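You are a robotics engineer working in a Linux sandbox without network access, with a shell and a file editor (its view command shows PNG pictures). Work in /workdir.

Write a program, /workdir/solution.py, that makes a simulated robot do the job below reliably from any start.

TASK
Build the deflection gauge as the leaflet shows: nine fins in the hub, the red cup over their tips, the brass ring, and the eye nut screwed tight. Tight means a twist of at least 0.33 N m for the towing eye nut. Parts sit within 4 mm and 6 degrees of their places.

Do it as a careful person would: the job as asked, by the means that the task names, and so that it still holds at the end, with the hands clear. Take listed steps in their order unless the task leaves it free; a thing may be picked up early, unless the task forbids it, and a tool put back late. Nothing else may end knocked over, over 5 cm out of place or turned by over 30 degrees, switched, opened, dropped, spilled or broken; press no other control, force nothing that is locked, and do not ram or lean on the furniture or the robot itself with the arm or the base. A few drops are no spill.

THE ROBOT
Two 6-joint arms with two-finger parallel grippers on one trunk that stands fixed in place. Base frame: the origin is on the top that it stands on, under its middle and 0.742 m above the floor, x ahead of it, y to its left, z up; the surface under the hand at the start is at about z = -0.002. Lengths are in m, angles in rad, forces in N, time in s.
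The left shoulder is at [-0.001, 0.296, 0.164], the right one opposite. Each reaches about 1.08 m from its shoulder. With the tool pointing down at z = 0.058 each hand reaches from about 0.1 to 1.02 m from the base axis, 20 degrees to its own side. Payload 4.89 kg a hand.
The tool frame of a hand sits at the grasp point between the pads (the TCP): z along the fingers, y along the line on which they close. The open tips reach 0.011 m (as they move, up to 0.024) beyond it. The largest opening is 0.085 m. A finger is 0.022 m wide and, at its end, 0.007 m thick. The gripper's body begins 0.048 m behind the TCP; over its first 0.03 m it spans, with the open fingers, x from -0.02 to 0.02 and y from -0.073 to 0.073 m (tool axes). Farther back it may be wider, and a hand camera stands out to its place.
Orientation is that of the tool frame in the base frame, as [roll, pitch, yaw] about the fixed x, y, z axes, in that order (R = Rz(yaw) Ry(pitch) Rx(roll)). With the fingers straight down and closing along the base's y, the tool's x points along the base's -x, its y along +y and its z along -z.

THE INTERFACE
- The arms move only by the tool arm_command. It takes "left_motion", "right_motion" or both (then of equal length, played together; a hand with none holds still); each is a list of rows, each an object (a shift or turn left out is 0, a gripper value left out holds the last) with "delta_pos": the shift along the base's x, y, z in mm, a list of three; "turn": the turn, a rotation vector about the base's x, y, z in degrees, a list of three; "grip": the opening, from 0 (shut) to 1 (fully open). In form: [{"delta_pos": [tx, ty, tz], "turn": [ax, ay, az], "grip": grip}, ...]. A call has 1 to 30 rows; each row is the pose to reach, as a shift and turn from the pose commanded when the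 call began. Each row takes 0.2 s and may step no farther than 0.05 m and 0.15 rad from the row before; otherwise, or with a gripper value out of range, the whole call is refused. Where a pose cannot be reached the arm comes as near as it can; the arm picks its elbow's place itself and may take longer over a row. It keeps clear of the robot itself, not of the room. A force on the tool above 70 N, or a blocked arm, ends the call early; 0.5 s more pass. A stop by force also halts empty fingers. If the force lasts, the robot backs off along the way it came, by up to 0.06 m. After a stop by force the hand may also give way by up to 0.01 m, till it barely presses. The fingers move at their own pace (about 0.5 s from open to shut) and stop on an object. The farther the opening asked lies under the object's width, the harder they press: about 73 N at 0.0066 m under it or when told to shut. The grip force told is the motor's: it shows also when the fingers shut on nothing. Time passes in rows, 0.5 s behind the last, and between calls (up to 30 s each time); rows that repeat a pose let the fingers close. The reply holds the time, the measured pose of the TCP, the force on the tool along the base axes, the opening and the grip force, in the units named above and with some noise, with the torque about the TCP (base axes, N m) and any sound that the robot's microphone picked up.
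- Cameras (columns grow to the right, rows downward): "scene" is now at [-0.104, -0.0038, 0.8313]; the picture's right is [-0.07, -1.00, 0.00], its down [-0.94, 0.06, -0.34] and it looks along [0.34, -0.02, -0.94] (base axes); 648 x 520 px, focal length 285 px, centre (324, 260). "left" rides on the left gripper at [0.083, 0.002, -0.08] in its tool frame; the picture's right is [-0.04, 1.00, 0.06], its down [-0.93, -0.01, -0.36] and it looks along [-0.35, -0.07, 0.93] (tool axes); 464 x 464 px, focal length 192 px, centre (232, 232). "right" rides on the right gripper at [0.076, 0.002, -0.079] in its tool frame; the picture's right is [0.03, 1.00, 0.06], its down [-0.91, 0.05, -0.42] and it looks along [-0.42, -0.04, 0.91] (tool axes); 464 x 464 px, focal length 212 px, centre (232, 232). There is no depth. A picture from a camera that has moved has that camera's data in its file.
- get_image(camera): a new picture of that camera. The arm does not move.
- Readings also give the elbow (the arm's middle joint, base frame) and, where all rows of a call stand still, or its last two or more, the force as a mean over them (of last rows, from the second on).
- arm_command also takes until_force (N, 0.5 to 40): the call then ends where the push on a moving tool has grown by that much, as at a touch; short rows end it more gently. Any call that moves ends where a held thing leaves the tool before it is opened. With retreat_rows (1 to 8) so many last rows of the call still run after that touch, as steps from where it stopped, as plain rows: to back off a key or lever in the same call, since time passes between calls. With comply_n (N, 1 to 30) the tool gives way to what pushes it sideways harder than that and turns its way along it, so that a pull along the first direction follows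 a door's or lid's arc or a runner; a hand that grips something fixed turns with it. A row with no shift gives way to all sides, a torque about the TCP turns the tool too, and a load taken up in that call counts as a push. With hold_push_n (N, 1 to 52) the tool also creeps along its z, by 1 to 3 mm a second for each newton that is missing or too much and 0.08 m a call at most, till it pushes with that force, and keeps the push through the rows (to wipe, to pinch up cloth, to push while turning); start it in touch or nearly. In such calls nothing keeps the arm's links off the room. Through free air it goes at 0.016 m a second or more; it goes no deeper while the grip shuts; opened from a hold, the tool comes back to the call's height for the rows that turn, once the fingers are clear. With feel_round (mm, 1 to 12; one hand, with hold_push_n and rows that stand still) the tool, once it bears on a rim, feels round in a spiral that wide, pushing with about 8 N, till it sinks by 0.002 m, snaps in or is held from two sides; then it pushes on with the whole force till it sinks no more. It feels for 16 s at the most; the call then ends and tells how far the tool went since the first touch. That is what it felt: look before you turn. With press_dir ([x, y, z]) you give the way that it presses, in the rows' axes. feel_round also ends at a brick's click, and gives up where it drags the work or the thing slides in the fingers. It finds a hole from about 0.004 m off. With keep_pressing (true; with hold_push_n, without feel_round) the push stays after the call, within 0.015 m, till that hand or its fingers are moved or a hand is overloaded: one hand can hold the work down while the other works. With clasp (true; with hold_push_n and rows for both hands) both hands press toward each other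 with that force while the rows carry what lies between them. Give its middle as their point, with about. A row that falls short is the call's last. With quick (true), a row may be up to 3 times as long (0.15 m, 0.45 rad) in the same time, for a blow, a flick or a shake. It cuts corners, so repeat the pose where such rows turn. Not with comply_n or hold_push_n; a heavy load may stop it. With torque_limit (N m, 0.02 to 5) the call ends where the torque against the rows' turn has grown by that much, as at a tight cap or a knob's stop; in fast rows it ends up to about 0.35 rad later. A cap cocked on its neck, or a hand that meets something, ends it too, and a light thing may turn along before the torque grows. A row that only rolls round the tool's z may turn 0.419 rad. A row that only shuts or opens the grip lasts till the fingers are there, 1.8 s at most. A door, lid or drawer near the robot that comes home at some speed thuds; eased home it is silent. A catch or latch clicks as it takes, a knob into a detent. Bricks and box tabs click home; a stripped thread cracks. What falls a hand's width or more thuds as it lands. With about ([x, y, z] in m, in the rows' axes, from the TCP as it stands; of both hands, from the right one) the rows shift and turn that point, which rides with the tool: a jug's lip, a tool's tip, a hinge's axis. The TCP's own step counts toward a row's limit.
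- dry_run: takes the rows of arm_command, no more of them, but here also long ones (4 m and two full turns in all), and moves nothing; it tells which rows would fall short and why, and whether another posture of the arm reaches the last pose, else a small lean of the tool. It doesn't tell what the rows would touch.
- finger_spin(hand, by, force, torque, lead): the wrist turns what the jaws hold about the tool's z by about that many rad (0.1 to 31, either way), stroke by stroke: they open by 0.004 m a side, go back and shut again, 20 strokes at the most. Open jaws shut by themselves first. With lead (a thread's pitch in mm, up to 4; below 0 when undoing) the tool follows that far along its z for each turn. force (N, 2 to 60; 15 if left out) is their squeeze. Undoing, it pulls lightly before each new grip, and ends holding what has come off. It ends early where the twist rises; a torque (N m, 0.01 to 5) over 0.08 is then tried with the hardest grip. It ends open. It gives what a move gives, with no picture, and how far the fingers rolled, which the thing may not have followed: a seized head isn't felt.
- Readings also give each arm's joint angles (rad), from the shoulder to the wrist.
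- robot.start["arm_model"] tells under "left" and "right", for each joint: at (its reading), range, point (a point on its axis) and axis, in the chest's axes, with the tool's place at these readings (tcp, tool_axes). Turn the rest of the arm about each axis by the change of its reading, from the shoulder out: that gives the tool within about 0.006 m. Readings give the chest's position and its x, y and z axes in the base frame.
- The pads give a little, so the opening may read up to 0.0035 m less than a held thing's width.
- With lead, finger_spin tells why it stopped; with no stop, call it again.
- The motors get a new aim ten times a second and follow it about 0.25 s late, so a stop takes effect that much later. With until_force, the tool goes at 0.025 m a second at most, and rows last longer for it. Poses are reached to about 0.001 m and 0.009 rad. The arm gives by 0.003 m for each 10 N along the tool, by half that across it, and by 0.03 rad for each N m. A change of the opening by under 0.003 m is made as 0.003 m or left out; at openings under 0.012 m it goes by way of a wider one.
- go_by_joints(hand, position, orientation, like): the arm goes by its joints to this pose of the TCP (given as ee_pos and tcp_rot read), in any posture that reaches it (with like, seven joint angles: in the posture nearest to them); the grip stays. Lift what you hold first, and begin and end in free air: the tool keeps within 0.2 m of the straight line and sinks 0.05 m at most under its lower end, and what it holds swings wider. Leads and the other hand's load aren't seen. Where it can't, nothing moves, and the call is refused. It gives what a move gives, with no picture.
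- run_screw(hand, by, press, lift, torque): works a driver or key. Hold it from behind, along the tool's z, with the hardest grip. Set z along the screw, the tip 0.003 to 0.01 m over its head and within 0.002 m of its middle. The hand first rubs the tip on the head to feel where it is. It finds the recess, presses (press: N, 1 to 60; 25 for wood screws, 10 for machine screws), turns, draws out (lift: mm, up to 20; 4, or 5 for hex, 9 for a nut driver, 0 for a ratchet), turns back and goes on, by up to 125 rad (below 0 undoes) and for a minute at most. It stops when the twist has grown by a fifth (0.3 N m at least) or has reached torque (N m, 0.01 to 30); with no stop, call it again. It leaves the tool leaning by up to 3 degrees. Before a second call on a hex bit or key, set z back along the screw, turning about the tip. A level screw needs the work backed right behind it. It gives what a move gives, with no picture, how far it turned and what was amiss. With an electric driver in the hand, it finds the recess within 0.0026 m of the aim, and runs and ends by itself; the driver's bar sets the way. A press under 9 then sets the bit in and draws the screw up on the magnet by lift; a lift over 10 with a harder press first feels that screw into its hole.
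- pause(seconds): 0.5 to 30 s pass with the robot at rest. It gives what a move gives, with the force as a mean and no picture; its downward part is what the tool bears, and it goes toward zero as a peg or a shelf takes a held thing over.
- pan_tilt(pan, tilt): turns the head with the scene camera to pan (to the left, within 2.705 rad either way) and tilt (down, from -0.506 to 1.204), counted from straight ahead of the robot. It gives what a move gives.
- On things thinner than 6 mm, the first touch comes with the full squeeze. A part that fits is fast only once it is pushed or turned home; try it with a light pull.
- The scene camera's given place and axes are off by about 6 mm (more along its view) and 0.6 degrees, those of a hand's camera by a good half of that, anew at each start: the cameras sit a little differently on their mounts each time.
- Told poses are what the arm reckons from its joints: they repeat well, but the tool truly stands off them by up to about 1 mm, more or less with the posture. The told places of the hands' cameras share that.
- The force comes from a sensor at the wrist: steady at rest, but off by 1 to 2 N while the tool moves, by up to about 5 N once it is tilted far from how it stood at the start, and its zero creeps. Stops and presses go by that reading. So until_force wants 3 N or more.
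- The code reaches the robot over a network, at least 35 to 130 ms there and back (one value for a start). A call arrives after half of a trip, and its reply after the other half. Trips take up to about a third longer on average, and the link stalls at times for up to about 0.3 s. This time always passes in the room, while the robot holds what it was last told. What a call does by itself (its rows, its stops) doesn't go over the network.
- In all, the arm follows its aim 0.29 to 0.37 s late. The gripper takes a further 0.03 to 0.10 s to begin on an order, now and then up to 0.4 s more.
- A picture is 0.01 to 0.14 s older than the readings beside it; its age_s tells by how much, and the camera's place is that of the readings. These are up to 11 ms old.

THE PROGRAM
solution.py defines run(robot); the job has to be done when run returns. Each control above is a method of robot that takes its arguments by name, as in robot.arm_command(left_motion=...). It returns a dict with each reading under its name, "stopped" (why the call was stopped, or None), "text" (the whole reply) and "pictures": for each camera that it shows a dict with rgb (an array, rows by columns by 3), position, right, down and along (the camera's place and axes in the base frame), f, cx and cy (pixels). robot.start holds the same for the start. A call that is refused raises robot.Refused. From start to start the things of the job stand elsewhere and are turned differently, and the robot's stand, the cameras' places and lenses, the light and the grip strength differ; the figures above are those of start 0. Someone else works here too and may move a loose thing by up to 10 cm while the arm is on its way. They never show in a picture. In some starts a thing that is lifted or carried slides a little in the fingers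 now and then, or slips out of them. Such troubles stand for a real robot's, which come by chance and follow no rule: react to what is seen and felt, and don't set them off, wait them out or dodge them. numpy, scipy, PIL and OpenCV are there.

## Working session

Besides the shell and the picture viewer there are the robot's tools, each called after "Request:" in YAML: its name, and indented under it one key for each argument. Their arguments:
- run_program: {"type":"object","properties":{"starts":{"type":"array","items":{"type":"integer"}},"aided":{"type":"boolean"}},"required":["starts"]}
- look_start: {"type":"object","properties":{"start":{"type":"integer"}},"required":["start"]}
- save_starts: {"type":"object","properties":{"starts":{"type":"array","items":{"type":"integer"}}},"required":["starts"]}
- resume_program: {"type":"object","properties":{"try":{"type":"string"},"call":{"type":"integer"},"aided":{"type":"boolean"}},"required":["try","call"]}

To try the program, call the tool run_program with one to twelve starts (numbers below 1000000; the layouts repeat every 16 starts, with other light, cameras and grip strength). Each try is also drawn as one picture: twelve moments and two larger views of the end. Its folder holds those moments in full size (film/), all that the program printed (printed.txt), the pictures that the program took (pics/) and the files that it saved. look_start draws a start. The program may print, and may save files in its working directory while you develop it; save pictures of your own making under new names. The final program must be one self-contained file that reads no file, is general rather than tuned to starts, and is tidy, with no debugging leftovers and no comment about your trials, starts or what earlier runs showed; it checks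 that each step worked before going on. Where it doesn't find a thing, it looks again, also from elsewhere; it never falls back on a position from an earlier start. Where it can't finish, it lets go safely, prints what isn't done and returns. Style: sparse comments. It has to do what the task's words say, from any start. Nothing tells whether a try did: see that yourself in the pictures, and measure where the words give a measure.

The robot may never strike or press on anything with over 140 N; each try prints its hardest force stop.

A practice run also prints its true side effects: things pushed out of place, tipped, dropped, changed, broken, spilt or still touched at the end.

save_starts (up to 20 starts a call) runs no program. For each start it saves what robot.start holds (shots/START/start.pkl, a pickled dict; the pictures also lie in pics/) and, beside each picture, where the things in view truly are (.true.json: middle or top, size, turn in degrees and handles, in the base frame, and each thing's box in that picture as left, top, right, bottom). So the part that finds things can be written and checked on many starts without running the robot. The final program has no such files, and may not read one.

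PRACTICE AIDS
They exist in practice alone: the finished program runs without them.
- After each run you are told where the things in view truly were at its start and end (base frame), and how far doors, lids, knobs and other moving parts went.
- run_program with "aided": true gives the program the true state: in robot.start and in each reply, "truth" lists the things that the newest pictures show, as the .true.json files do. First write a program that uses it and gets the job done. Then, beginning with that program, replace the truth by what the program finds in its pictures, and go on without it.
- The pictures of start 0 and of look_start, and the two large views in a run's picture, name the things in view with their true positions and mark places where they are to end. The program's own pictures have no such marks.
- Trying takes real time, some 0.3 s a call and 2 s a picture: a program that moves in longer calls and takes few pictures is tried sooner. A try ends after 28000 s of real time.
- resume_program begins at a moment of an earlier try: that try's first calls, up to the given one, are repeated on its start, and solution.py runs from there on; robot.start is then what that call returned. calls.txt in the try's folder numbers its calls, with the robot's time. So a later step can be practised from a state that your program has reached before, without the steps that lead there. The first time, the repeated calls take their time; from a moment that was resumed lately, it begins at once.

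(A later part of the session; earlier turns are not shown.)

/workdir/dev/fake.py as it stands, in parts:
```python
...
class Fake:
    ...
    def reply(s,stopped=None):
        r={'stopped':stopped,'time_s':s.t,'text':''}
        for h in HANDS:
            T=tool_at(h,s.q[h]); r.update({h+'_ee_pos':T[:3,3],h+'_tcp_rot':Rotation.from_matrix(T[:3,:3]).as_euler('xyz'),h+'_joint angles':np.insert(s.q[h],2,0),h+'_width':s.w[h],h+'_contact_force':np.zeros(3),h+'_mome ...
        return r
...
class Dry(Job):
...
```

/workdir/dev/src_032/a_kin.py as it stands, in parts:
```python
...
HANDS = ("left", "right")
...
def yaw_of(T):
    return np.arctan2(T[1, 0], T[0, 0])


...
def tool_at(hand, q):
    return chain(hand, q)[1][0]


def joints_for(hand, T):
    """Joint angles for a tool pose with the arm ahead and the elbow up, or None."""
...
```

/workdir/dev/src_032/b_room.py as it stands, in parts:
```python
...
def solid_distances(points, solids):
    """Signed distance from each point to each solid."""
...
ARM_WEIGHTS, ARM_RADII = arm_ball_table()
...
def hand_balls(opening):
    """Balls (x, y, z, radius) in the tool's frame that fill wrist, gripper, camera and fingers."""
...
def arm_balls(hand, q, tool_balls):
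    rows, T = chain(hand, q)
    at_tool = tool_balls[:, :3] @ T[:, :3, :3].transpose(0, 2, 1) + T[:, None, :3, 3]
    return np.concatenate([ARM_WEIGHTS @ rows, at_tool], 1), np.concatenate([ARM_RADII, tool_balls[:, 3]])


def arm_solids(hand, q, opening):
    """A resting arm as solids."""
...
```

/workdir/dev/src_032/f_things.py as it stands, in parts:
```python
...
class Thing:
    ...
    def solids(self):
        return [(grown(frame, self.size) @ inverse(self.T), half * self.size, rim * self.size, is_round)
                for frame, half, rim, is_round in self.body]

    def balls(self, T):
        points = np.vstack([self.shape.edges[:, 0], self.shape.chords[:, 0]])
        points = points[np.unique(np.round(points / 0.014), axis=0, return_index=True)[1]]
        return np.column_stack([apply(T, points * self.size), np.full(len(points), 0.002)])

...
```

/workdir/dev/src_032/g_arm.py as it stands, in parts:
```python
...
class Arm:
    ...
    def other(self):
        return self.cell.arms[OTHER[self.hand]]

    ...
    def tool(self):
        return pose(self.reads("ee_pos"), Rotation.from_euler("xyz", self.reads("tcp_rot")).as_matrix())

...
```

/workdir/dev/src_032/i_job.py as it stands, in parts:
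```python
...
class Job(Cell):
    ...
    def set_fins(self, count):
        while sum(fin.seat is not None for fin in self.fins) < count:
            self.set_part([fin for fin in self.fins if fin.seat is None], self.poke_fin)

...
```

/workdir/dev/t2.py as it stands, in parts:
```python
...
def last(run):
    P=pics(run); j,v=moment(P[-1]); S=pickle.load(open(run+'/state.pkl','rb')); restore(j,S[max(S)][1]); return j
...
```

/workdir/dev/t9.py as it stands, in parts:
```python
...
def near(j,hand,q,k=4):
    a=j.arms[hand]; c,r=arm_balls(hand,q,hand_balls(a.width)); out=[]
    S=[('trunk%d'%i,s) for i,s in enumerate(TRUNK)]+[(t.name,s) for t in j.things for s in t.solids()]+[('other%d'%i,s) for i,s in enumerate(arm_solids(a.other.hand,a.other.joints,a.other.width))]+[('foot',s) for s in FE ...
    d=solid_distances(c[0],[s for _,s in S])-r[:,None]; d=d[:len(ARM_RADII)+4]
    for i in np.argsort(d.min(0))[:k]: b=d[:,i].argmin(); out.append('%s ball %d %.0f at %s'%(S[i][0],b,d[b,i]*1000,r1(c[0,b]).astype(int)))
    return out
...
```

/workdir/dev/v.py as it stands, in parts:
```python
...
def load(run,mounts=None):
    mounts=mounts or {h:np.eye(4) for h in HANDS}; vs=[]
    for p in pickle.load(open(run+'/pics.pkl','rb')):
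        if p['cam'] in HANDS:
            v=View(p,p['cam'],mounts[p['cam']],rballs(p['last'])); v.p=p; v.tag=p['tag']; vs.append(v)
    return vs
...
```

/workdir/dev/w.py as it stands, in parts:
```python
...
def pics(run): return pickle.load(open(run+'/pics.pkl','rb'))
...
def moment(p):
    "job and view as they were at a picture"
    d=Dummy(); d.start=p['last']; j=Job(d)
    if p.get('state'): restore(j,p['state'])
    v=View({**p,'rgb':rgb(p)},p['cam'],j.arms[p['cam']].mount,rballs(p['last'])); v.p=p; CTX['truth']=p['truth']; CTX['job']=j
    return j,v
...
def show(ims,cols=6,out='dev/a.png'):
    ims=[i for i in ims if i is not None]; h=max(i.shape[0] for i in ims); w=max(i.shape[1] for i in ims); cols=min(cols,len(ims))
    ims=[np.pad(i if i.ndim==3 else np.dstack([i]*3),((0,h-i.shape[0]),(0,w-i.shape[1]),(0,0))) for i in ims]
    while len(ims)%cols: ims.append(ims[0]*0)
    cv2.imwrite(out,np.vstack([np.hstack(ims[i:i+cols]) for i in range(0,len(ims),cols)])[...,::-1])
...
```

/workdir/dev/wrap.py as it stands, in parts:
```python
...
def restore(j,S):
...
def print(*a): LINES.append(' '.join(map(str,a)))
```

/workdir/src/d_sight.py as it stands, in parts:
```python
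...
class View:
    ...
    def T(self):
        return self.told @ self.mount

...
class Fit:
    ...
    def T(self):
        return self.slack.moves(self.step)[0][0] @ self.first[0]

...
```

```bash
cd /workdir; cat dev/w.py dev/t9.py dev/wrap.py; cat dev/ed.py; ls runs/033_start67
```

```text
import pickle,sys,time,glob,os
for f in sorted(glob.glob('src/?_*.py')): exec(compile(open(f).read(),f,'exec'))
exec(open('dev/wrap.py').read().split("LAST={}")[0])
D=np.radians
def rballs(last):
    out=[]
    for h in HANDS:
        c,r=arm_balls(h,np.delete(last[h+'_joint angles'],2),hand_balls(float(np.clip(last[h+'_width'],0,.085)))); out.append(np.column_stack([c[0],r]))
    return np.vstack(out)
def pics(run): return pickle.load(open(run+'/pics.pkl','rb'))
def rgb(p): return p['rgb'] if p['rgb'].ndim==3 else cv2.imdecode(p['rgb'],1)
class Dummy: Refused=ValueError
def moment(p):
    "job and view as they were at a picture"
    d=Dummy(); d.start=p['last']; j=Job(d)
    if p.get('state'): restore(j,p['state'])
    v=View({**p,'rgb':rgb(p)},p['cam'],j.arms[p['cam']].mount,rballs(p['last'])); v.p=p; CTX['truth']=p['truth']; CTX['job']=j
    return j,v
def overlay(v,items,size=300,blockers=None,pad=12):
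    P=[v.project(apply(T,v.outline(sh,T,s,blockers)[0]*s)) for sh,T,s in items]; A=np.vstack(P)
    if len(A)<4: return None
    c=(A.min(0)+A.max(0))/2; K=size/(np.ptp(A,axis=0).max()+2*pad)
    im=cv2.warpAffine(v.rgb.astype(np.uint8),np.array([[K,0,size/2-K*c[0]],[0,K,size/2-K*c[1]]]),(size,size),flags=cv2.INTER_CUBIC)
    for p,col in zip(P,itertools.cycle([(0,255,255),(255,0,255),(0,255,0),(0,0,255)])):
        for x in (p-c)*K+size/2: cv2.circle(im,(int(x[0]*16),int(x[1]*16)),12,col,-1,cv2.LINE_AA,4)
    return im
def show(ims,cols=6,out='dev/a.png'):
    ims=[i for i in ims if i is not None]; h=max(i.shape[0] for i in ims); w=max(i.shape[1] for i in ims); cols=min(cols,len(ims))
    ims=[np.pad(i if i.ndim==3 else np.dstack([i]*3),((0,h-i.shape[0]),(0,w-i.shape[1]),(0,0))) for i in ims]
    while len(ims)%cols: ims.append(ims[0]*0)
    cv2.imwrite(out,np.vstack([np.hstack(ims[i:i+cols]) for i in range(0,len(ims),cols)])[...,::-1])
def plan(j,extra=(),K=620):
    "top view of the belief: x up, y left"
    im=np.full((int(.85*K),int(1.2*K),3),255,np.uint8); px=lambda p:np.int32(np.stack([(.6-p[...,1])*K,(.65-p[...,0])*K],-1))
    g=level_grid((-.2,-.6),(.65,.6),.004,0.)
    for S,col in ((j.bounds,(235,235,235)),(FIXED,(170,170,170))):
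        m=np.minimum(clearances(g+Z*.03,S),clearances(g+Z*.12,S))<0
        for p in px(g[m]): cv2.circle(im,tuple(map(int,p)),2,col,-1)
    C={'fin':(0,0,200),'hub':(90,90,90),'rack':(160,110,60),'leaflet':(230,220,120),'red cup':(220,0,0),'brass ring':(220,170,0),'eye nut':(0,160,160)}
    for t in sorted(j.things,key=lambda t:t.name=='fin'):
        for f in px(t.faces): cv2.fillConvexPoly(im,f,C[t.name])
    for t,T in extra: cv2.polylines(im,[px(apply(T,FIN_CORNERS*t.size))],True,(0,180,0))
    return im
def last_state(run):
    P=pics(run); j,v=moment(P[-1]); S=pickle.load(open(run+'/state.pkl','rb')); restore(j,S[max(S)][1]); return j,P
exec(open('dev/w.py').read())
print=__builtins__.print
def near(j,hand,q,k=4):
    a=j.arms[hand]; c,r=arm_balls(hand,q,hand_balls(a.width)); out=[]
    S=[('trunk%d'%i,s) for i,s in enumerate(TRUNK)]+[(t.name,s) for t in j.things for s in t.solids()]+[('other%d'%i,s) for i,s in enumerate(arm_solids(a.other.hand,a.other.joints,a.other.width))]+[('foot',s) for s in FEET[a.other.hand]]+[('bound',s) for s in j.bounds]
    d=solid_distances(c[0],[s for _,s in S])-r[:,None]; d=d[:len(ARM_RADII)+4]
    for i in np.argsort(d.min(0))[:k]: b=d[:,i].argmin(); out.append('%s ball %d %.0f at %s'%(S[i][0],b,d[b,i]*1000,r1(c[0,b]).astype(int)))
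    return out
if __name__=='__main__':
    P=pics('runs/032_start58'); j,v=moment(P[61]); a=j.arms['left']; print(a.tool,a.joints)
    for dz in (0,.025,.05,.07): print(dz,near(j,'left',joints_for('left',a.tool@pose(Z*dz))))
    print([(t.name,t.T[:3,3],yaw_of(t.T),t.size) for t in j.things if t.name in('leaflet','hub')],[x for x in P[61]['truth'] if 'leaf' in x['name']])
    P=pics('runs/032_start69')
    for k,h in((112,'right'),(122,'left')):
        j,v=moment(P[k]); print(near(j,h,j.arms[h].joints))
    print([(t.name,t.T[:3,3],yaw_of(t.T),t.size) for t in j.things if t.name in('leaflet','hub')],[x for p in P for x in p['truth'] if 'leaf' in x['name']][0])


# ======== dev wrapper
import pickle,time,traceback,base64,zlib
np.set_printoptions(precision=4,suppress=True,linewidth=220)
PICS=[];STATE={}; CTX={'n':0,'truth':[],'tag':'','job':None}
RESUME=None
def r1(v,k=1000): return np.round(np.asarray(v,float)*k,1)
def log(*a): print('%4d %6.1f'%(CTX['n'],CTX['job'].now['time_s']),*a)
class Spy:
    def __init__(s,r): s.r=r; s.start=r.start; s.Refused=r.Refused
    def __getattr__(s,name):
        f=getattr(s.r,name)
        def call(**kw):
            CTX['n']+=1
            try: r=f(**kw)
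            except s.Refused as e: log('   REFUSED',name,str(e)[:200]); raise
            CTX['truth']=r.get('truth',CTX['truth'])
            if name=='get_image':
                p=dict(r['pictures'][kw['camera']]); j=CTX['job']
                p.update(cam=kw['camera'],tag=CTX['tag'],truth=CTX['truth'],n=CTX['n'],last={k:v for k,v in j.now.items() if k not in('pictures','truth','arm_model')},state=snapshot(j))
                p['rgb']=cv2.imencode('.png',p['rgb'])[1]; PICS.append(p)
            elif name=='dry_run':
                if 'every row' not in r['text']: log('   DRY',r['text'][:230].replace('\n',' '))
            else:
                x=[l for l in r['text'].split('\n') if not l.startswith(('left_','right_','time_s','chest','head','left joints','right joints','hardest press','stops so far')) and 'changed by as much' not in l]
                if x: log('   NOTE',' | '.join(x)[:230])
            return r
        return call
def snapshot(j):
    if j.nut is None: return None
    allt=list(j.things)+[p for p in [j.hub,*j.fins,j.cup,j.ring,j.nut] if p not in j.things]
    return dict(hub_place=j.hub_place,missing={allt.index(t):c for t,c in j.missing.items()},bench=j.bench,things=[(type(t).__name__,t.T,t.size,t.seat,t in j.things,round((t.shape.faces[...,1].max()-.018)/RACK_PITCH*2+1)) for t in allt],
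                arms={h:(a.mount.copy(),allt.index(a.load) if a.load else None,a.hold,a.least_width,a.seating) for h,a in j.arms.items()})
def restore(j,S):
    j.bench=S['bench']; j.bounds=BOUNDS+[x for k,T,s,*_ in S['things'] if k=='Leaflet' for x in Leaflet(T,s).surroundings()]; allt=[]; j.things=[]; j.fins=[]
    for k,T,s,seat,there,slots in S['things']:
        t=Rack(T,s,slots) if k=='Rack' else globals()[k](T,s); t.seat=seat; allt.append(t)
        if there: j.things.append(t)
        if k=='Fin': j.fins.append(t)
        elif k in('Hub','Cup','Ring','Nut'): setattr(j,k.lower(),t)
    j.hub_place=S.get('hub_place',j.hub.centre)
    M=S.get('missing',{}); j.missing={allt[i]:M[i] if isinstance(M,dict) else allt[i].centre for i in M}
    for h,(m,i,hold,lw,se) in S['arms'].items():
        a=j.arms[h]; a.mount[:]=m; a.load=None if i is None else allt[i]; a.hold=hold; a.least_width=lw; a.seating=se
TC={'fin':('gauge fin',(.03,0,.08)),'hub':('hub',(0,0,.1063)),'red cup':('cup',(0,0,.0153)),'brass ring':('ring',(0,0,.005)),'eye nut':('nut',(0,0,.029))}
def vs_truth(t,T=None):
    if T is not None: t=__import__('copy').copy(t); t.T=T
    if t.name not in TC: return ''
    name,c=TC[t.name]; c=apply(t.T,np.array(c)*t.size); C=[x for x in CTX['truth'] if name in x['name']]
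    if not C: return ''
    x=min(C,key=lambda x:np.linalg.norm(c-x['centre']))
    return 'TRUE-own %s tilt %d/%d'%(r1(t.T[:3,:3].T@(x['centre']-c)),x['tilt'],np.degrees(np.arccos(np.clip(t.T[2,2],-1,1))))
def trace(cls,name,after,before=None):
    f=getattr(cls,name)
    def g(s,*a,**k):
        b=before(s,*a,**k) if before else None
        r=f(s,*a,**k); after(s,r,b,*a,**k); return r
    setattr(cls,name,g)
LAST={}
trace(Fit,'refine',lambda s,r,b,*a,**k:LAST.update(fit=s))
_worth=worth_of
def worth_of(f,t): w=_worth(f,t); LAST['worth']=w; LAST['best']=max(LAST.get('best',0),w); return w
def delta(A,B): D_=inverse(A)@B; return '%s %s'%(r1(D_[:3,3]),r1(np.degrees(turn_vector(D_[:3,:3])),1))
def fs(): return 'pic %d score %.2f n %d'%(len(PICS)-1,LAST['fit'].score,LAST['fit'].count)
trace(Cell,'sight',lambda s,r,b,t,v:log('  sight',t.name,r,'worth %.2f'%LAST['worth'],fs(),delta(b,LAST['fit'].T),vs_truth(t)),lambda s,t,v:t.T)
trace(Cell,'find',lambda s,r,b,t,*a:log('  find',t.name,'worth %.2f'%r[0],'pic',len(PICS)-1,*([apply(r[1],t.middle*t.size),vs_truth(t,r[1])] if r[0] else [])),lambda *a:LAST.update(best=0))
trace(Job,'measure_hold',lambda s,r,b,a,v,*x:log('  hold',a.hand,'by',v.hand,delta(b,a.hold),vs_truth(a.load)),lambda s,a,*x:a.hold)
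trace(Job,'trim_hold',lambda s,r,b,a,v,*x:log('  trim',a.hand,fs(),delta(b,a.hold),vs_truth(a.load)),lambda s,a,*x:a.hold)
trace(Job,'slid',lambda s,r,b,a,v:log('  slid pic %d score %.2f n %d'%(len(PICS)-1,r.score,r.count),delta(a.load.T,r.T),vs_truth(a.load)))
trace(Job,'roll',lambda s,r,b,a,an,*x,**k:an>0 and log('  roll %.2f'%an,r,'h %.1f'%((s.nut.T[2,3]-s.hub.T[2,3]-NUT_SEAT*s.nut.size)*1000),'F',a.reads('contact_force'),'M',a.reads('moment'),'w %.1f'%(a.width*1000)))
trace(Job,'lower',lambda s,r,b,a,*x:log('  lower %.1f'%(r*1000),'stop',bool(s.now['stopped']),'F',r1(a.load.T[:3,:3].T@(a.reads('contact_force')-b),1),'M',r1(a.load.T[:3,:3].T@a.reads('moment'),100)),lambda s,a,*x:a.reads('contact_force'))
trace(Job,'take',lambda s,r,b,a,t,g,*x:log(' take',a.hand,t.name,r,'cost %.2f'%g.cost,t.centre,'w %.1f/%.1f'%(a.width*1000,g.width*1000),'F',a.reads('contact_force'),a.reads('grasp_force')))
trace(Arm,'look',lambda s,r,b,*a,**k:log('  look',s.hand,r and r.eye))
def run(robot):
    job=CTX['job']=Job(Spy(robot)); t0=time.process_time()
    try:
        first=0
        if RESUME: first,S=pickle.loads(zlib.decompress(base64.b64decode(RESUME))); restore(job,S)
        for k,(name,step) in list(enumerate(job.steps()))[first:]:
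            if k and 'experiment' in globals(): return experiment(job)
            STATE[CTX['n']]=(k,snapshot(job)); CTX['tag']=name; log('STEP',name,'cpu %.0f'%(time.process_time()-t0))
            if not job.attempt(step): log('FAILED',name); break
            if not k: log('bench %.1f size %.3f'%(job.bench*1000,job.hub.size),vs_truth(job.hub))
        else: log('DONE')
        STATE[CTX['n']]=(99,snapshot(job)); job.attempt(job.stand_back,False)
    except Exception: log('FAILED',traceback.format_exc()[-700:])
    finally:
        pickle.dump(PICS,open('pics.pkl','wb')); pickle.dump(STATE,open('state.pkl','wb'))
        open('log.txt','w').write('\n'.join(LINES)+'\n'); _print('slips',sum('slipped out' in l for l in LINES),'leant',sum('leant on' in l for l in LINES),' '.join(l[8:200] for l in LINES if ('Trouble' in l and 'slipped out' not in l) or 'DONE' in l)[-400:],*[l[-300:] for l in LINES if 'FAILED' in l])
LINES=[]; _print=print
def print(*a): LINES.append(' '.join(map(str,a)))
def sub(f,a,b,n=1):
    s=open(f).read(); assert s.count(a)>=1,(f,a); open(f,'w').write(s.replace(a,b) if n==0 else s.replace(a,b,n))
def cut(f,start,end,new):
    s=open(f).read(); i=s.index(start); j=s.index(end,i) if end else len(s); open(f,'w').write(s[:i]+new+s[j:])
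A,B,C,D_,E,F,G,H,I=sorted(__import__('glob').glob('src/?_*.py'))[:9]
calls.txt
film
film.png
log.txt
pics
pics.pkl
printed.txt
solution.py
state.pkl
```

```bash
cd /workdir; sed -n 128,142p runs/033_start67/calls.txt | cut -c1-400; grep -n -i -B12 -A6 "held up" runs/033_start67/log.txt | cut -c1-260 | head -60
```

```text
128 279.1 s get_image
129 282.0 s arm_command
130 286.6 s arm_command
131 288.4 s arm_command
132 291.0 s arm_command
133 291.1 s get_image
134 292.2 s dry_run
135 295.7 s arm_command
136 295.9 s dry_run
137 297.3 s arm_command
138 300.8 s arm_command
139 302.8 s arm_command
140 303.7 s dry_run
141 306.7 s arm_command
142 310.1 s arm_command
41- 113  252.8  take right fin True cost 0.20 [0.217  0.2242 0.081 ] w 4.9/4.8 F [-0.7 -0.6 -0.3] 27.9
42- 119  266.0   sight hub True worth 0.57 pic 28 score 0.57 n 124 [ 0.1 -0.1 -0. ] [ 0.   0.  -0.2] TRUE-own [-0.6  0.8  0.8] tilt 0/0
43- 119  266.0   slid pic 28 score 0.69 n 82 [-0.8 -0.1  4.1] [ 0.   2.1 -0. ] TRUE-own [ 0.3 -0.2  0.1] tilt 0/0
44- 123  272.9   look left [0.2713 0.3285 0.1777]
45- 123  272.9   slid pic 29 score 0.69 n 86 [ 0.5 -0.5  1. ] [ 0.  -0.1  0. ] TRUE-own [-0.6  0.1  1. ] tilt 0/0
46- 123  272.9   hold right by left [0.5 0.  1. ] [ 0.  -0.1  0. ] TRUE-own [-0.9  0.1 -0. ] tilt 0/0
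47- 128  279.0   sight hub True worth 0.57 pic 30 score 0.57 n 130 [-0.4  0.2 -0. ] [ 0.   0.  -0.4] TRUE-own [-0.2  0.7  0.8] tilt 0/0
48- 128  279.0   trim right pic 30 score 0.68 n 72 [ 0.3  0.  -0.2] [ 0.1 -0.  -0. ] TRUE-own [-0.2  0.3  0. ] tilt 0/0
49- 130  286.6   lower 1.0 stop True F [-0.2  0.2  1.9] M [-2.8 10.4  3. ]
50- 133  291.0   sight fin True worth 0.73 pic 31 score 0.73 n 102 [ 0.1 -0.1  0.1] [ 0.   0.  -0.3] TRUE-own [-0.   1.   0.2] tilt 0/0
51- 133  291.0 STEP fin 5 cpu 80
52- 138  297.3    NOTE stopped in row 15 (right hand): the force on the tool passed its limit at 76 N (the readings are from after the stop) (hand on the other arm); the commanded pose is now the measured one
53:Trouble: the left arm was held up on its way.
54- 143  310.1   sight fin True worth 0.62 pic 32 score 0.62 n 79 [ 0.1 -0.3  0.1] [ 0.1 -0.2 -0.1] TRUE-own [ 1.9  0.3 -0.1] tilt 0/0
55- 146  316.6  take left fin True cost 0.20 [ 0.1936 -0.0812  0.081 ] w 4.9/4.8 F [ 0.   0.  -0.4] 27.9
56- 152  327.0   sight hub True worth 0.65 pic 33 score 0.65 n 130 [0.1 0.  0.2] [0.  0.  0.5] TRUE-own [-0.3  0.7  0.6] tilt 0/0
57- 152  327.0   slid pic 33 score 0.65 n 61 [-1.6 -0.6  0.1] [-0.1  0.6 -0. ] TRUE-own [ 0.5 -0.2  0.3] tilt 0/0
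58- 152  327.0   trim left pic 33 score 0.62 n 59 [ 0.1 -0.6 -0. ] [-0.1 -0.  -0. ] TRUE-own [0.4 0.3 0.3] tilt 0/0
59- 154  335.0   lower 0.4 stop True F [-0.3 -0.1  1.7] M [-13.7   3.5   3. ]
```

```bash
cd /workdir; cp -r src dev/src_033; cat > solution.py <<'E'
def run(robot):
    for h in ('left','right'):
        print(h, list(robot.start[h+'_joint angles']), robot.start[h+'_width'], robot.start[h+'_contact_force'], robot.start[h+'_moment'])
E
```

```text
(no output)
```

Request:
resume_program:
  try: "033_start67"
  call: 138

```text
start 67: the program ran to its end; ended at 301 s after 0 calls; force stops 1, the hardest at 76 N; side effects: none; picture: runs/034_start67/film.png
truly, at the start (base frame, m): gauge hub and shaft middle [0.148, 0.101, 0.094], turned 149.0 degrees; gauge fin middle [0.171, -0.162, 0.076], turned 167.0 degrees; gauge fin middle [0.181, -0.121, 0.076], turned 167.0 degrees; gauge fin middle [0.19, -0.08, 0.076], turned 167.0 degrees; gauge fin middle [0.2, -0.039, 0.076], turned 167.0 degrees; gauge fin middle [0.21, 0.002, 0.076], turned 164.0 degrees; gauge fin middle [0.204, 0.183, 0.076], turned 167.0 degrees; gauge fin middle [0.214, 0.224, 0.076], turned 167.0 degrees; gauge fin middle [0.223, 0.265, 0.076], turned 167.0 degrees; gauge fin middle [0.232, 0.306, 0.076], turned 167.0 degrees; red fin cup middle [0.015, 0.255, 0.006], turned -177.0 degrees; brass thrust ring middle [0.11, -0.229, -0.004], turned 70.0 degrees; towing eye nut middle [0.276, -0.224, 0.001], turned -34.0 degrees; leaflet middle [0.435, 0.053, 0.12], turned -93.0 degrees; enamel mug middle [0.579, 0.449, 0.029], turned -94.0 degrees; wooden fin holder middle [0.205, -0.083, 0.007], turned 77.0 degrees
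truly, at the end (base frame, m): gauge hub and shaft middle [0.148, 0.102, 0.094], turned 149.0 degrees; gauge fin middle [0.171, -0.162, 0.076], turned 167.0 degrees; gauge fin middle [0.181, -0.121, 0.076], turned 167.0 degrees; gauge fin middle [0.19, -0.08, 0.076], turned 167.0 degrees; gauge fin middle [0.188, 0.087, 0.076], turned -20.0 degrees; gauge fin middle [0.14, 0.06, 0.076], turned -101.0 degrees; gauge fin middle [0.169, 0.064, 0.076], turned -61.0 degrees; gauge fin middle [0.189, 0.116, 0.076], turned 19.0 degrees; gauge fin middle [0.223, 0.265, 0.076], turned 167.0 degrees; gauge fin middle [0.232, 0.306, 0.076], turned 167.0 degrees; red fin cup middle [0.015, 0.255, 0.006], turned -177.0 degrees; brass thrust ring middle [0.11, -0.229, -0.004], turned 70.0 degrees; towing eye nut middle [0.276, -0.224, 0.001], turned -34.0 degrees
left [0.869, -0.054, 0.0, 1.185, 1.258, 1.569, 0.483] 0.0157 [0.3, 0.6, 0.1] [-0.08, 0.0, 0.0]
right [0.576, -0.126, 0.0, 1.246, 1.257, 1.532, -2.344] 0.0167 [-1.4, -0.5, -0.8] [0.05, -0.16, -0.03]
```

```bash
cd /workdir; export OMP_NUM_THREADS=1 OPENBLAS_NUM_THREADS=1; cat dev/fake.py | head -50; cat > /tmp/a.py <<'E'
exec(open('dev/t9.py').read().split("if __name__")[0])
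P=pics('runs/033_start67'); j,v=moment(P[31])
print({h:j.arms[h].joints for h in HANDS})
j2,v=moment(P[32]); print({h:j2.arms[h].joints for h in HANDS})
j.now['left_joint angles']=[0.869, -0.054, 0.0, 1.185, 1.258, 1.569, 0.483]; j.now['right_joint angles']=[0.576, -0.126, 0.0, 1.246, 1.257, 1.532, -2.344]
for h in HANDS:
    a=j.arms[h]; print(h,tool_at(h,a.joints)); print(near(j,h,a.joints))
    c,r=arm_balls(h,a.joints,hand_balls(.016)); d=solid_distances(c[0],arm_solids(a.other.hand,a.other.joints,.016))-r[:,None]; print(np.unravel_index(d.argmin(),d.shape),d.min(),len(ARM_RADII))
E
python /tmp/a.py
```

```text
# kinematic stand-in: planning only, perception = belief
import sys,glob,pickle,time,traceback
for f in sorted(glob.glob('src/?_*.py')): exec(compile(open(f).read(),f,'exec'))
np.set_printoptions(precision=3,suppress=True,linewidth=200)
class Fake:
    class Refused(Exception): pass
    def __init__(s,last):
        s.q={h:np.delete(last[h+'_joint angles'],2) for h in HANDS}; s.w={h:.016 for h in HANDS}; s.t=0; s.calls=0; s.start=s.reply(); s.want={}
    def reply(s,stopped=None):
        r={'stopped':stopped,'time_s':s.t,'text':''}
        for h in HANDS:
            T=tool_at(h,s.q[h]); r.update({h+'_ee_pos':T[:3,3],h+'_tcp_rot':Rotation.from_matrix(T[:3,:3]).as_euler('xyz'),h+'_joint angles':np.insert(s.q[h],2,0),h+'_width':s.w[h],h+'_contact_force':np.zeros(3),h+'_moment':np.zeros(3)})
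        return r
    def poses(s,kw):
        h=[k for k in kw if k.endswith('_motion')][0][:-7]; A=tool_at(h,s.q[h]); rows=kw[h+'_motion']; assert len(rows)<=30,len(rows)
        return h,[A]+[pose(A[:3,3]+np.array(r['delta_pos'])*MM,turn(np.radians(r['turn']))@A[:3,:3]) for r in rows],rows
    def dry_run(s,**kw):
        h,P,_=s.poses(kw); return {'text':'every row' if all(joints_for(h,T) is not None for T in P[1:]) else 'no'}
    def arm_command(s,**kw):
        h,P,rows=s.poses(kw); s.calls+=1; s.t+=.2*len(rows)+.6
        g=np.array([gap(A,B) for A,B in zip(P,P[1:])]).max(0); assert g[0]<=.05 and g[1]<=.42,g
        s.q[h]=joints_for(h,P[-1]); assert s.q[h] is not None
        if 'grip' in rows[-1]: s.w[h]=rows[-1]['grip']*FULL_OPEN or s.want[h]
        return s.reply()
class Dry(Job):
    def sight(s,t,v): return True
    def measure_hold(s,*a): pass
    def trim_hold(s,*a): pass
    def slid(s,a,v): return a.load
    def catch_thread(s,arm,home,mouth,_): arm.move(shifted(home,Z*.003)); u=arm.roll_left; s.roll(arm,u/2); s.roll(arm,u/2); return True
    def roll(s,*a,**k): super().roll(*a,**k); return 'torque_limit' not in k
    def pull_tight(s,*a): return True
    def lower(s,arm,home,heights,force): arm.move(home); s.now['stopped']='x'; return 0.
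    def take(s,arm,t,g,*x):
        s.robot.want[arm.hand]=g.width; r=super().take(arm,t,g,*x); s.notes.append('%s%s%s'%(arm.hand[0].upper(),'%.1f'%g.cost if g.cost else '','' if r else '!')); return r
Arm.picture=lambda s:None
SURV=sorted(glob.glob('runs/01[45]_*'),key=lambda r:int(r.split('start')[1])%16)
def make(r):
    z,th,last=pickle.load(open(r+'/scene.pkl','rb')); j=Dry(Fake(last)); j.bench=z; j.notes=[]
    for k,T,s,slots in th:
        t=Rack(T,s,slots) if k=='Rack' else globals()[k](T,s); j.things.append(t)
        if k=='Leaflet': j.bounds=BOUNDS+t.surroundings()
        if k=='Fin': j.fins.append(t)
        elif k in('Hub','Cup','Ring','Nut'): setattr(j,k.lower(),t)
    return j
def play(j,name):
    t0=time.time(); h0=j.hub.T[:2,3].copy(); ok=True
    try:
        for n,step in j.steps()[1:]+[('back',j.stand_back)]:
            step(); j.notes.append('|')
{'left': array([ 0.002, -0.298,  1.499,  1.197,  1.573, -1.89 ]), 'right': array([ 1.007,  0.243,  1.653,  1.742,  1.445, -2.47 ])}
{'left': array([1.164, 0.04 , 1.969, 2.129, 1.742, 0.927]), 'right': array([ 0.583, -0.112,  1.223,  1.227,  1.543, -2.328])}
left [[-0.9219  0.379   0.0804  0.2553]
 [ 0.3711  0.9234 -0.0979 -0.0193]
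 [-0.1113 -0.0604 -0.9919  0.5279]
 [ 0.      0.      0.      1.    ]]
['other6 ball 31 25 at [243  -5 671]', 'other5 ball 29 34 at [237   2 746]', 'other8 ball 31 48 at [243  -5 671]', 'other4 ball 29 56 at [237   2 746]']
(np.int64(32), np.int64(6)) 0.020996192395687105 28
right [[ 0.9729 -0.2113  0.0933  0.3438]
 [-0.2208 -0.9694  0.1069 -0.0647]
 [ 0.0679 -0.1246 -0.9899  0.5305]
 [ 0.      0.      0.      1.    ]]
['other6 ball 31 24 at [330 -80 674]', 'other5 ball 27 36 at [ 288 -112  764]', 'other8 ball 31 50 at [330 -80 674]', 'other7 ball 31 95 at [330 -80 674]']
(np.int64(32), np.int64(6)) 0.02060800224542618 28
```

View /workdir/runs/034_start67/film.png

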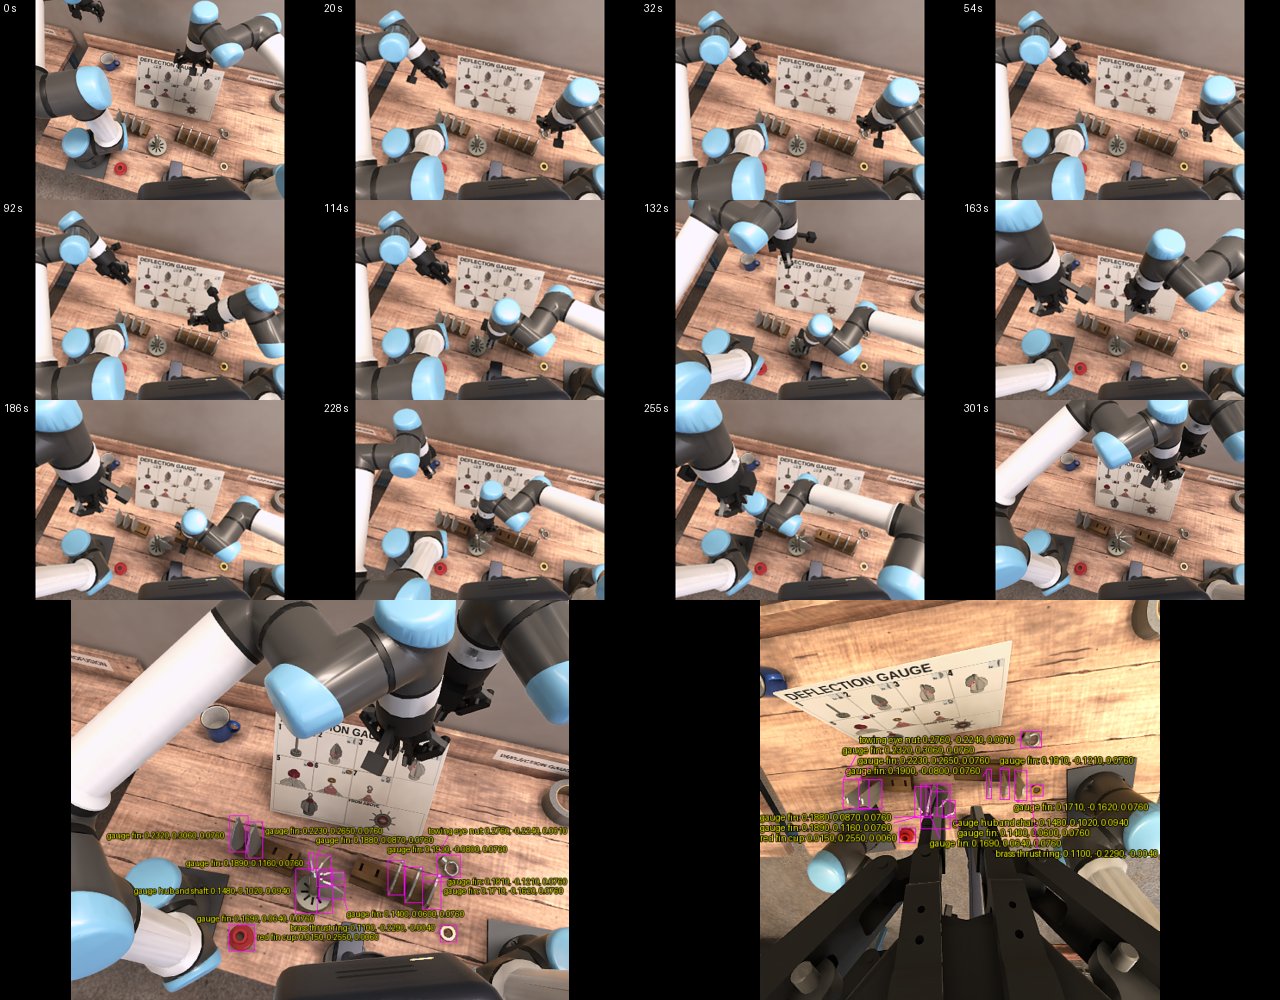

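```bash
cd /workdir; export OMP_NUM_THREADS=1 OPENBLAS_NUM_THREADS=1; cat > dev/dry.py <<'E'
exec(open('dev/t9.py').read().split("if __name__")[0])
_src=open('dev/fake.py').read(); exec(_src[_src.index('class Fake'):_src.index('SURV=')])
def dry_at(p,S=None):
    j=Dry(Fake(p['last'])); j.notes=[]; restore(j,S or p['state']); CTX['job']=j; CTX['truth']=p['truth']
    for h in HANDS: j.robot.w[h]=p['last'][h+'_width']
    j.now=j.robot.reply(); return j
E
cat > /tmp/a.py <<'E'
exec(open('dev/dry.py').read())
P=pics('runs/033_start67'); j=dry_at(P[31])
f=Arm.follow
def fol(s,calls):
    for c in calls:
        Q=np.array([joints_for(s.hand,T) for T in c]); cc,r=arm_balls(s.hand,Q,hand_balls(s.width))
        d=solid_distances(cc,arm_solids(s.other.hand,s.other.joints,s.other.width))-r[:,None]
        print(s.hand,len(c),Q[-1],(d.min((1,2))*1000).astype(int)); k=d.min((1,2)).argmin(); print('   ',k,Q[k],np.unravel_index(d[k].argmin(),d[k].shape),c[k][:3,3],s.other.tool[:3,3])
    f(s,calls)
Arm.follow=fol
j.set_fins(5)
E
python /tmp/a.py
```

```text
right 12 [ 0.6    -0.      1.1     1.1     1.5708 -2.223 ] [124 124 117 115 123 139 159 169 181 198 214 226]
    3 [ 0.8894  0.1728  1.4932  1.5565  1.4813 -2.3986] (np.int64(28), np.int64(6)) [0.277  0.0946 0.2949] [0.3995 0.2859 0.4695]
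left 2 [ 0.002  -0.2481  1.3246  1.0725  1.573  -1.89  ] [221 222]
    0 [ 0.002  -0.2731  1.4118  1.1348  1.573  -1.89  ] (np.int64(32), np.int64(8)) [0.4001 0.2859 0.495 ] [ 0.3552 -0.0557  0.5248]
left 16 [1.1614 0.0368 1.102  1.2611 1.7355 0.9254] [210 193 172 147 118  87  56  29  16  17  18  18  19  27  39  50]
    8 [ 0.6756 -0.0826  1.1953  1.1821  1.6674 -0.2544] (np.int64(32), np.int64(8)) [0.3287 0.0629 0.5276] [ 0.3552 -0.0557  0.5248]
left 10 [1.1614 0.0386 1.969  2.1299 1.7355 0.9254] [ 49  47  53  71  76  82  95 113 129 142]
    1 [1.1614 0.037  1.2255 1.3848 1.7355 0.9254] (np.int64(28), np.int64(5)) [ 0.1795 -0.0924  0.4829] [ 0.3552 -0.0557  0.5248]
left 18 [ 0.4529 -0.6279  1.9397  1.2935  1.3716 -1.6633] [142 141 133 122 113 107 100  95  95  98 106 118 131 145 157 168 178 185]
    8 [ 0.7954 -0.2777  1.9632  1.7395  1.5521 -0.3808] (np.int64(28), np.int64(8)) [0.2311 0.0475 0.2916] [ 0.3552 -0.0557  0.5248]
left 4 [ 0.4529 -0.6661  2.2619  1.5775  1.3716 -1.6633] [184 185 188 194]
    0 [ 0.4529 -0.6353  2.0021  1.3485  1.3716 -1.6633] (np.int64(30), np.int64(8)) [0.1848 0.157  0.3465] [ 0.3552 -0.0557  0.5248]
left 2 [ 0.4529 -0.6509  2.3851  1.7158  1.3716 -1.6633] [200 209]
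    0 [ 0.4529 -0.6585  2.3235  1.6467  1.3716 -1.6633] (np.int64(28), np.int64(8)) [0.1835 0.1576 0.2242] [ 0.3552 -0.0557  0.5248]
```

```bash
cd /workdir; export OMP_NUM_THREADS=1 OPENBLAS_NUM_THREADS=1; cat > dev/moved.py <<'E'
import pickle,sys,numpy as np
for run in sys.argv[1:]:
    P=pickle.load(open(run+'/pics.pkl','rb')); last={}
    for k,p in enumerate(P):
        for x in p['truth']:
            if not any(w in x['name'] for w in('gauge fin','cup','ring','nut','holder','hub')):
                c=np.array(x['centre']); n=x['name']
                if n in last and np.linalg.norm(c-last[n][0])>.0015: print(run,n,'pics',last[n][1],k,'calls',P[last[n][1]]['n'],p['n'],last[n][0],c)
                last[n]=c,k
E
python dev/moved.py runs/033_* runs/032_*[0-4,8-9] runs/029_* 2>&1 | tail -20; grep -c "leant on" runs/033_*/log.txt; grep -n "leant on\|Trouble\|STEP\|DROP\|blocked" runs/033_start70/log.txt | cut -c1-250 | tail -40
```

```text
runs/033_start65 leaflet pics 27 28 calls 121 134 [ 0.412 -0.036  0.12 ] [ 0.44  -0.031  0.12 ]
runs/033_start69 leaflet pics 108 109 calls 566 580 [0.4   0.074 0.133] [0.402 0.075 0.133]
runs/033_start71 leaflet pics 18 19 calls 68 84 [0.433 0.23  0.123] [0.436 0.23  0.123]
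Traceback (most recent call last):
  File "/workdir/dev/moved.py", line 3, in <module>
    P=pickle.load(open(run+'/pics.pkl','rb')); last={}
                  ~~~~^^^^^^^^^^^^^^^^^^^^^^
FileNotFoundError: [Errno 2] No such file or directory: 'runs/032_start68/pics.pkl'
runs/033_start65/log.txt:0
runs/033_start66/log.txt:0
runs/033_start67/log.txt:0
runs/033_start68/log.txt:0
runs/033_start69/log.txt:0
runs/033_start70/log.txt:7
runs/033_start71/log.txt:0
runs/033_start72/log.txt:0
runs/033_start73/log.txt:0
runs/033_start74/log.txt:0
runs/033_start75/log.txt:0
runs/033_start77/log.txt:0
1:   0    0.0 STEP finding the parts cpu 0
2:   1    0.0    NOTE the left upper arm leant on something, up to 5 N
3:   2    2.3    NOTE the left upper arm leant on something, up to 5 N
4:   3    4.5    NOTE the left upper arm leant on something, up to 4 N
5:   5    7.1    NOTE the left upper arm leant on something, up to 9 N
6:   7   13.2    NOTE the left upper arm leant on something, up to 13 N
7:  11   19.2    NOTE the left upper arm leant on something, up to 15 N
8:  13   22.1    NOTE the left upper arm leant on something, up to 5 N
13:  32   59.6 STEP making room around the hub cpu 73
16:  44  110.6 STEP fin 1 cpu 74
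19:  54  128.7 STEP drop fin [0.1625 0.1783 0.166 ]
21:Trouble: the fin slipped out of the fingers.
31:  90  212.6 STEP drop fin [0.1591 0.1447 0.2088]
32:Trouble: the fin slipped out of the fingers.
47: 137  315.4 STEP fin 2 cpu 123
55: 156  351.4 STEP fin 3 cpu 124
67: 184  401.5 STEP fin 4 cpu 126
75: 203  440.4 STEP fin 5 cpu 128
78: 213  459.9 STEP drop fin [ 0.2414 -0.2942  0.1421]
79:Trouble: the fin slipped out of the fingers.
98: 268  543.1 STEP fin 6 cpu 132
110: 300  600.2 STEP fin 7 cpu 134
129: 345  675.6 STEP fin 8 cpu 137
134:Trouble: the fin had to be slid into the open.
203:Trouble: the fin was missed by the fingers.
212:Trouble: the fin was missed by the fingers.
221:Trouble: the fin was missed by the fingers.
237:Trouble: no hand can get at the fin.
246:Trouble: no hand can get at the fin.
255:Trouble: no hand can get at the fin.
264:Trouble: no hand can get at the fin.
273:Trouble: no hand can get at the fin.
```

```bash
cd /workdir; export OMP_NUM_THREADS=1 OPENBLAS_NUM_THREADS=1; python dev/moved.py runs/032_*{58,69} runs/029_* runs/022_* 2>&1 | tail -20; awk '$1>=105 && $1<=140' runs/033_start65/log.txt | cut -c1-200; awk '$1>=60 && $1<=86' runs/033_start71/log.txt | cut -c1-200; awk '$1>=560 && $1<=582' runs/033_start69/log.txt | cut -c1-200; grep -l "leant on" runs/0[23]*/log.txt
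```

```text
 106  219.6  take left fin True cost 0.20 [0.1962 0.2381 0.0911] w 5.3/5.1 F [-0.5 -0.1 -0.1] 44.8
 112  229.0   sight hub True worth 0.67 pic 25 score 0.66 n 103 [0.5 0.7 0.2] [ 0.   0.  -0.2] TRUE-own [-0.1 -0.6 -0.6] tilt 0/0
 112  229.0   slid pic 25 score 0.71 n 66 [-0.3 -0.3 -0.2] [-0.1  0.5  0. ] TRUE-own [ 0.6  0.2 -0.3] tilt 0/0
 112  229.0   trim left pic 25 score 0.66 n 64 [ 0.4 -0.3 -0.2] [-0.1 -0.   0. ] TRUE-own [ 0.2  0.5 -0.2] tilt 0/0
 114  236.9   lower -0.1 stop True F [-1.3  0.1  0.6] M [-3.7 11.6  2. ]
 117  240.9   sight fin True worth 0.65 pic 26 score 0.65 n 102 [-0.1  0.6 -0. ] [ 0.1 -0.  -0.6] TRUE-own [ 0.2  0.1 -0.1] tilt 0/0
 117  240.9 STEP fin 5 cpu 83
 121  247.4   sight fin True worth 0.63 pic 27 score 0.63 n 97 [-0.2  0.2  0.2] [ 0.1 -0.2 -0.5] TRUE-own [ 0.6 -0.5  0.1] tilt 0/0
 124  253.7  take left fin True cost 0.70 [ 0.1963 -0.2103  0.091 ] w 5.3/5.1 F [-1.1 -0.4 -0.4] 44.8
 127  258.3 STEP drop fin [ 0.1803 -0.1593  0.1916]
 128  258.3    NOTE heard: thud
 134  266.4   look left [ 0.2838 -0.0906  0.3301]
 138  275.0   look left [ 0.0793 -0.2232  0.3317]
  60  138.7   lower 0.1 stop True F [-0.5 -0.4  1.6] M [-3.   7.5  0. ]
  63  142.9   sight fin True worth 0.48 pic 17 score 0.48 n 100 [-0.   0.1  0. ] [ 0.   0.1 -0.5] TRUE-own [ 0.3  0.7 -1.2] tilt 0/0
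  63  142.9 STEP fin 2 cpu 75
  68  148.3   sight fin True worth 0.59 pic 18 score 0.59 n 97 [-0.3 -1.3  0. ] [-0.1 -0.1  0.8] TRUE-own [ 0.4  1.5 -1.3] tilt 0/0
  71  154.5  take left fin True cost 0.70 [ 0.1495 -0.0456  0.0904] w 5.3/5.2 F [1.4 0.2 1.3] 89.6
  75  161.4 STEP drop fin [0.2053 0.136  0.2096]
  76  161.4    NOTE heard: thud, thud
  84  170.3   look left [0.298  0.0712 0.3376]
 561 1167.7   sight brass ring True worth 0.75 pic 107 score 0.67 n 91 [-0.2 -0.1  0.1] [ 0. -0. -0.] TRUE-own [0.3 0.2 1.4] tilt 0/0
 561 1167.7 STEP tightening the eye nut cpu 240
 566 1178.2   sight eye nut True worth 0.82 pic 108 score 0.72 n 105 [-0.2  1.6 -1.2] [ 1.   0.  -0.2] TRUE-own [ 0.2 -0.4  1.1] tilt 103/102
 569 1184.8  take left eye nut True cost 0.00 [ 0.2159 -0.1033  0.0064] w 27.2/27.2 F [ 0.  -0.4 -1.8] 85.1
 573 1193.2 STEP drop eye nut [ 0.2553 -0.0577  0.2303]
 574 1193.2    NOTE heard: thud
 580 1202.4   look left [ 0.3349 -0.0067  0.2692]
runs/022_start24/log.txt
runs/025_start25/log.txt
runs/032_start58/log.txt
runs/032_start69/log.txt
runs/033_start70/log.txt
```

View /workdir/runs/033_start70/film.png

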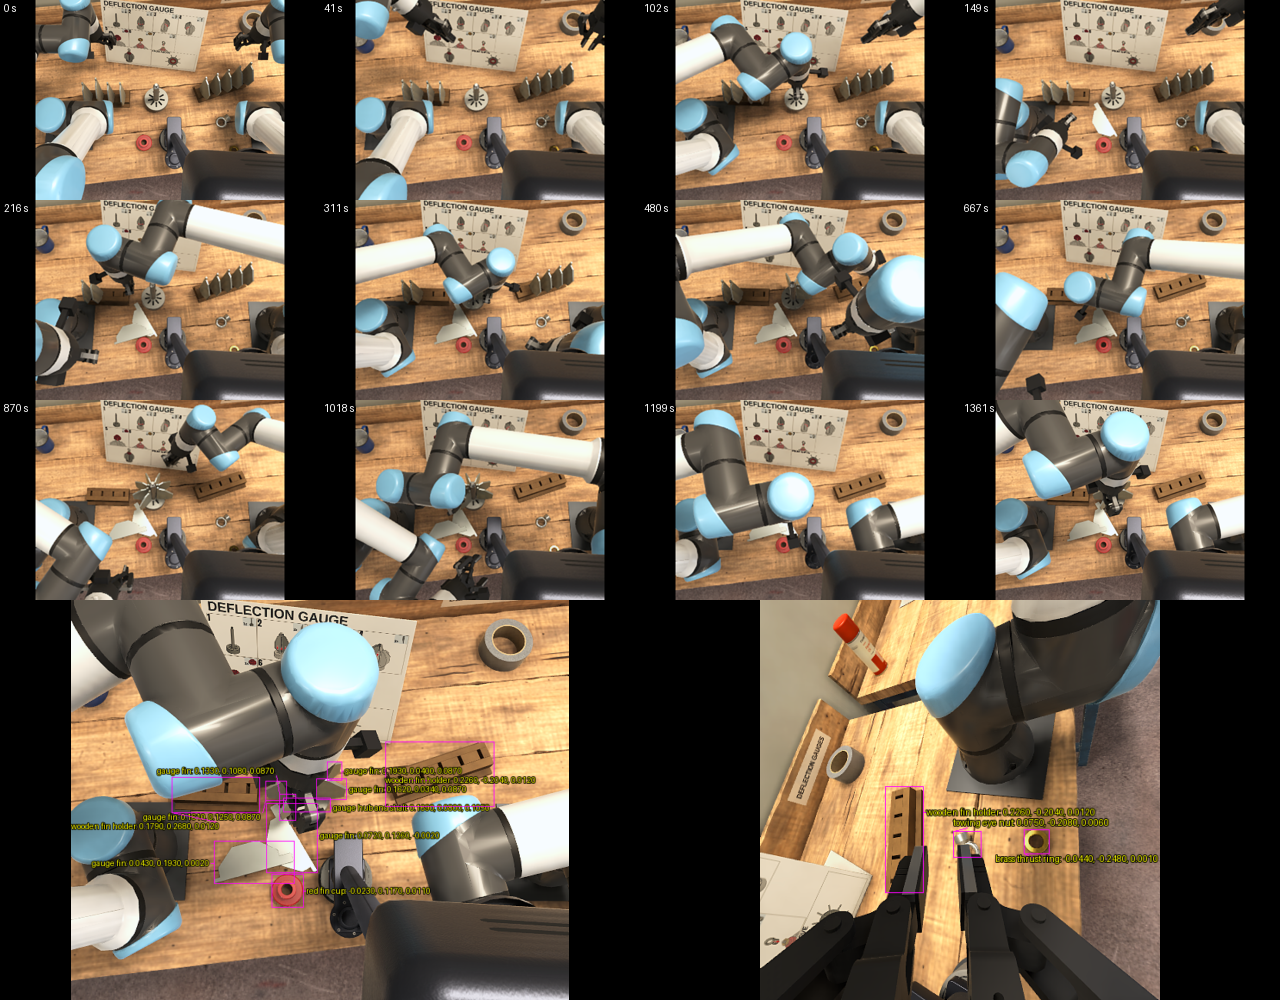

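```bash
cd /workdir; export OMP_NUM_THREADS=1 OPENBLAS_NUM_THREADS=1; cat > /tmp/a.py <<'E'
exec(open('dev/dry.py').read())
ims=[]
for run,k in (('033_start65',28),('033_start69',109),('033_start71',19)):
    P=pics('runs/'+run); j,v=moment(P[k]); L=[t for t in j.things if t.name=='leaflet'][0]
    print(run,L.T[:3,3],np.degrees(yaw_of(L.T)),L.size,[(x['centre'],x.get('turn'),x.get('size')) for p in P[k-1:k+1] for x in p['truth'] if 'leaf' in x['name']])
    print([(x['name'],x['centre'],x['tilt']) for p in P[k:k+3] for x in p['truth'] if x.get('tilt',0)>20 and 'leaf' not in x['name']])
    for kk in (k-1,k):
        j,v=moment(P[kk])
        for h in HANDS:
            b=j.arms[h].balls(); d=solid_distances(b[:,:3],L.solids()).min(1)-b[:,3]; print('  ',kk,h,d.argmin(),d.min())
        ims.append(v.rgb)
show(ims,2)
P=pics('runs/033_start70'); print(P[0]['last']['left_joint angles'],P[0]['last']['right_joint angles'])
E
python /tmp/a.py
```

```text
033_start65 [ 0.4118 -0.0358 -0.0043] -176.88437504176113 0.9268159218124944 [([0.412, -0.036, 0.12], None, [0.393, 0.18, 0.249]), ([0.44, -0.031, 0.12], None, [0.393, 0.18, 0.249])]
[('gauge fin', [0.291, -0.162, 0.002], 93), ('towing eye nut', [0.25, -0.312, 0.006], 103), ('gauge fin', [0.291, -0.162, 0.002], 93), ('towing eye nut', [0.25, -0.312, 0.006], 103), ('gauge fin', [0.291, -0.162, 0.002], 93), ('towing eye nut', [0.25, -0.312, 0.006], 103)]
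   27 left 34 0.04820147752761841
   27 right 4 0.25395906090736386
   28 left 81 0.1030852245092392
   28 right 4 0.25395906090736386
033_start69 [ 0.4086  0.0968 -0.0026] -175.62917891800282 1.1082577700022138 [([0.4, 0.074, 0.133], None, [0.427, 0.196, 0.27]), ([0.402, 0.075, 0.133], None, [0.427, 0.196, 0.27])]
[('towing eye nut', [0.285, -0.1, 0.008], 103), ('towing eye nut', [0.285, -0.1, 0.008], 103), ('towing eye nut', [0.285, -0.1, 0.008], 103)]
   108 left 22 0.060432534754276276
   108 right 3 0.20737631738185883
   109 left 81 0.019783788353204726
   109 right 3 0.20737631738185883
033_start71 [ 0.4341  0.2299 -0.0057] 179.3265764271938 0.9638545417904263 [([0.433, 0.23, 0.123], None, [0.411, 0.189, 0.26]), ([0.436, 0.23, 0.123], None, [0.411, 0.189, 0.26])]
[('gauge fin', [0.271, 0.263, -0.004], 90), ('towing eye nut', [0.295, -0.047, 0.004], 103), ('gauge fin', [0.271, 0.263, -0.004], 90), ('towing eye nut', [0.295, -0.047, 0.004], 103), ('gauge fin', [0.271, 0.263, -0.004], 90), ('towing eye nut', [0.295, -0.047, 0.004], 103)]
   18 left 34 0.12081407606601716
   18 right 57 0.30335744190216063
   19 left 34 0.13219781816005707
   19 right 56 0.3336565818786621
[-0.007, -0.574, 0.0, 1.92, 1.115, 1.508, -2.613] [0.0, -0.602, 0.0, 2.002, 1.403, 1.569, 0.0]
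```

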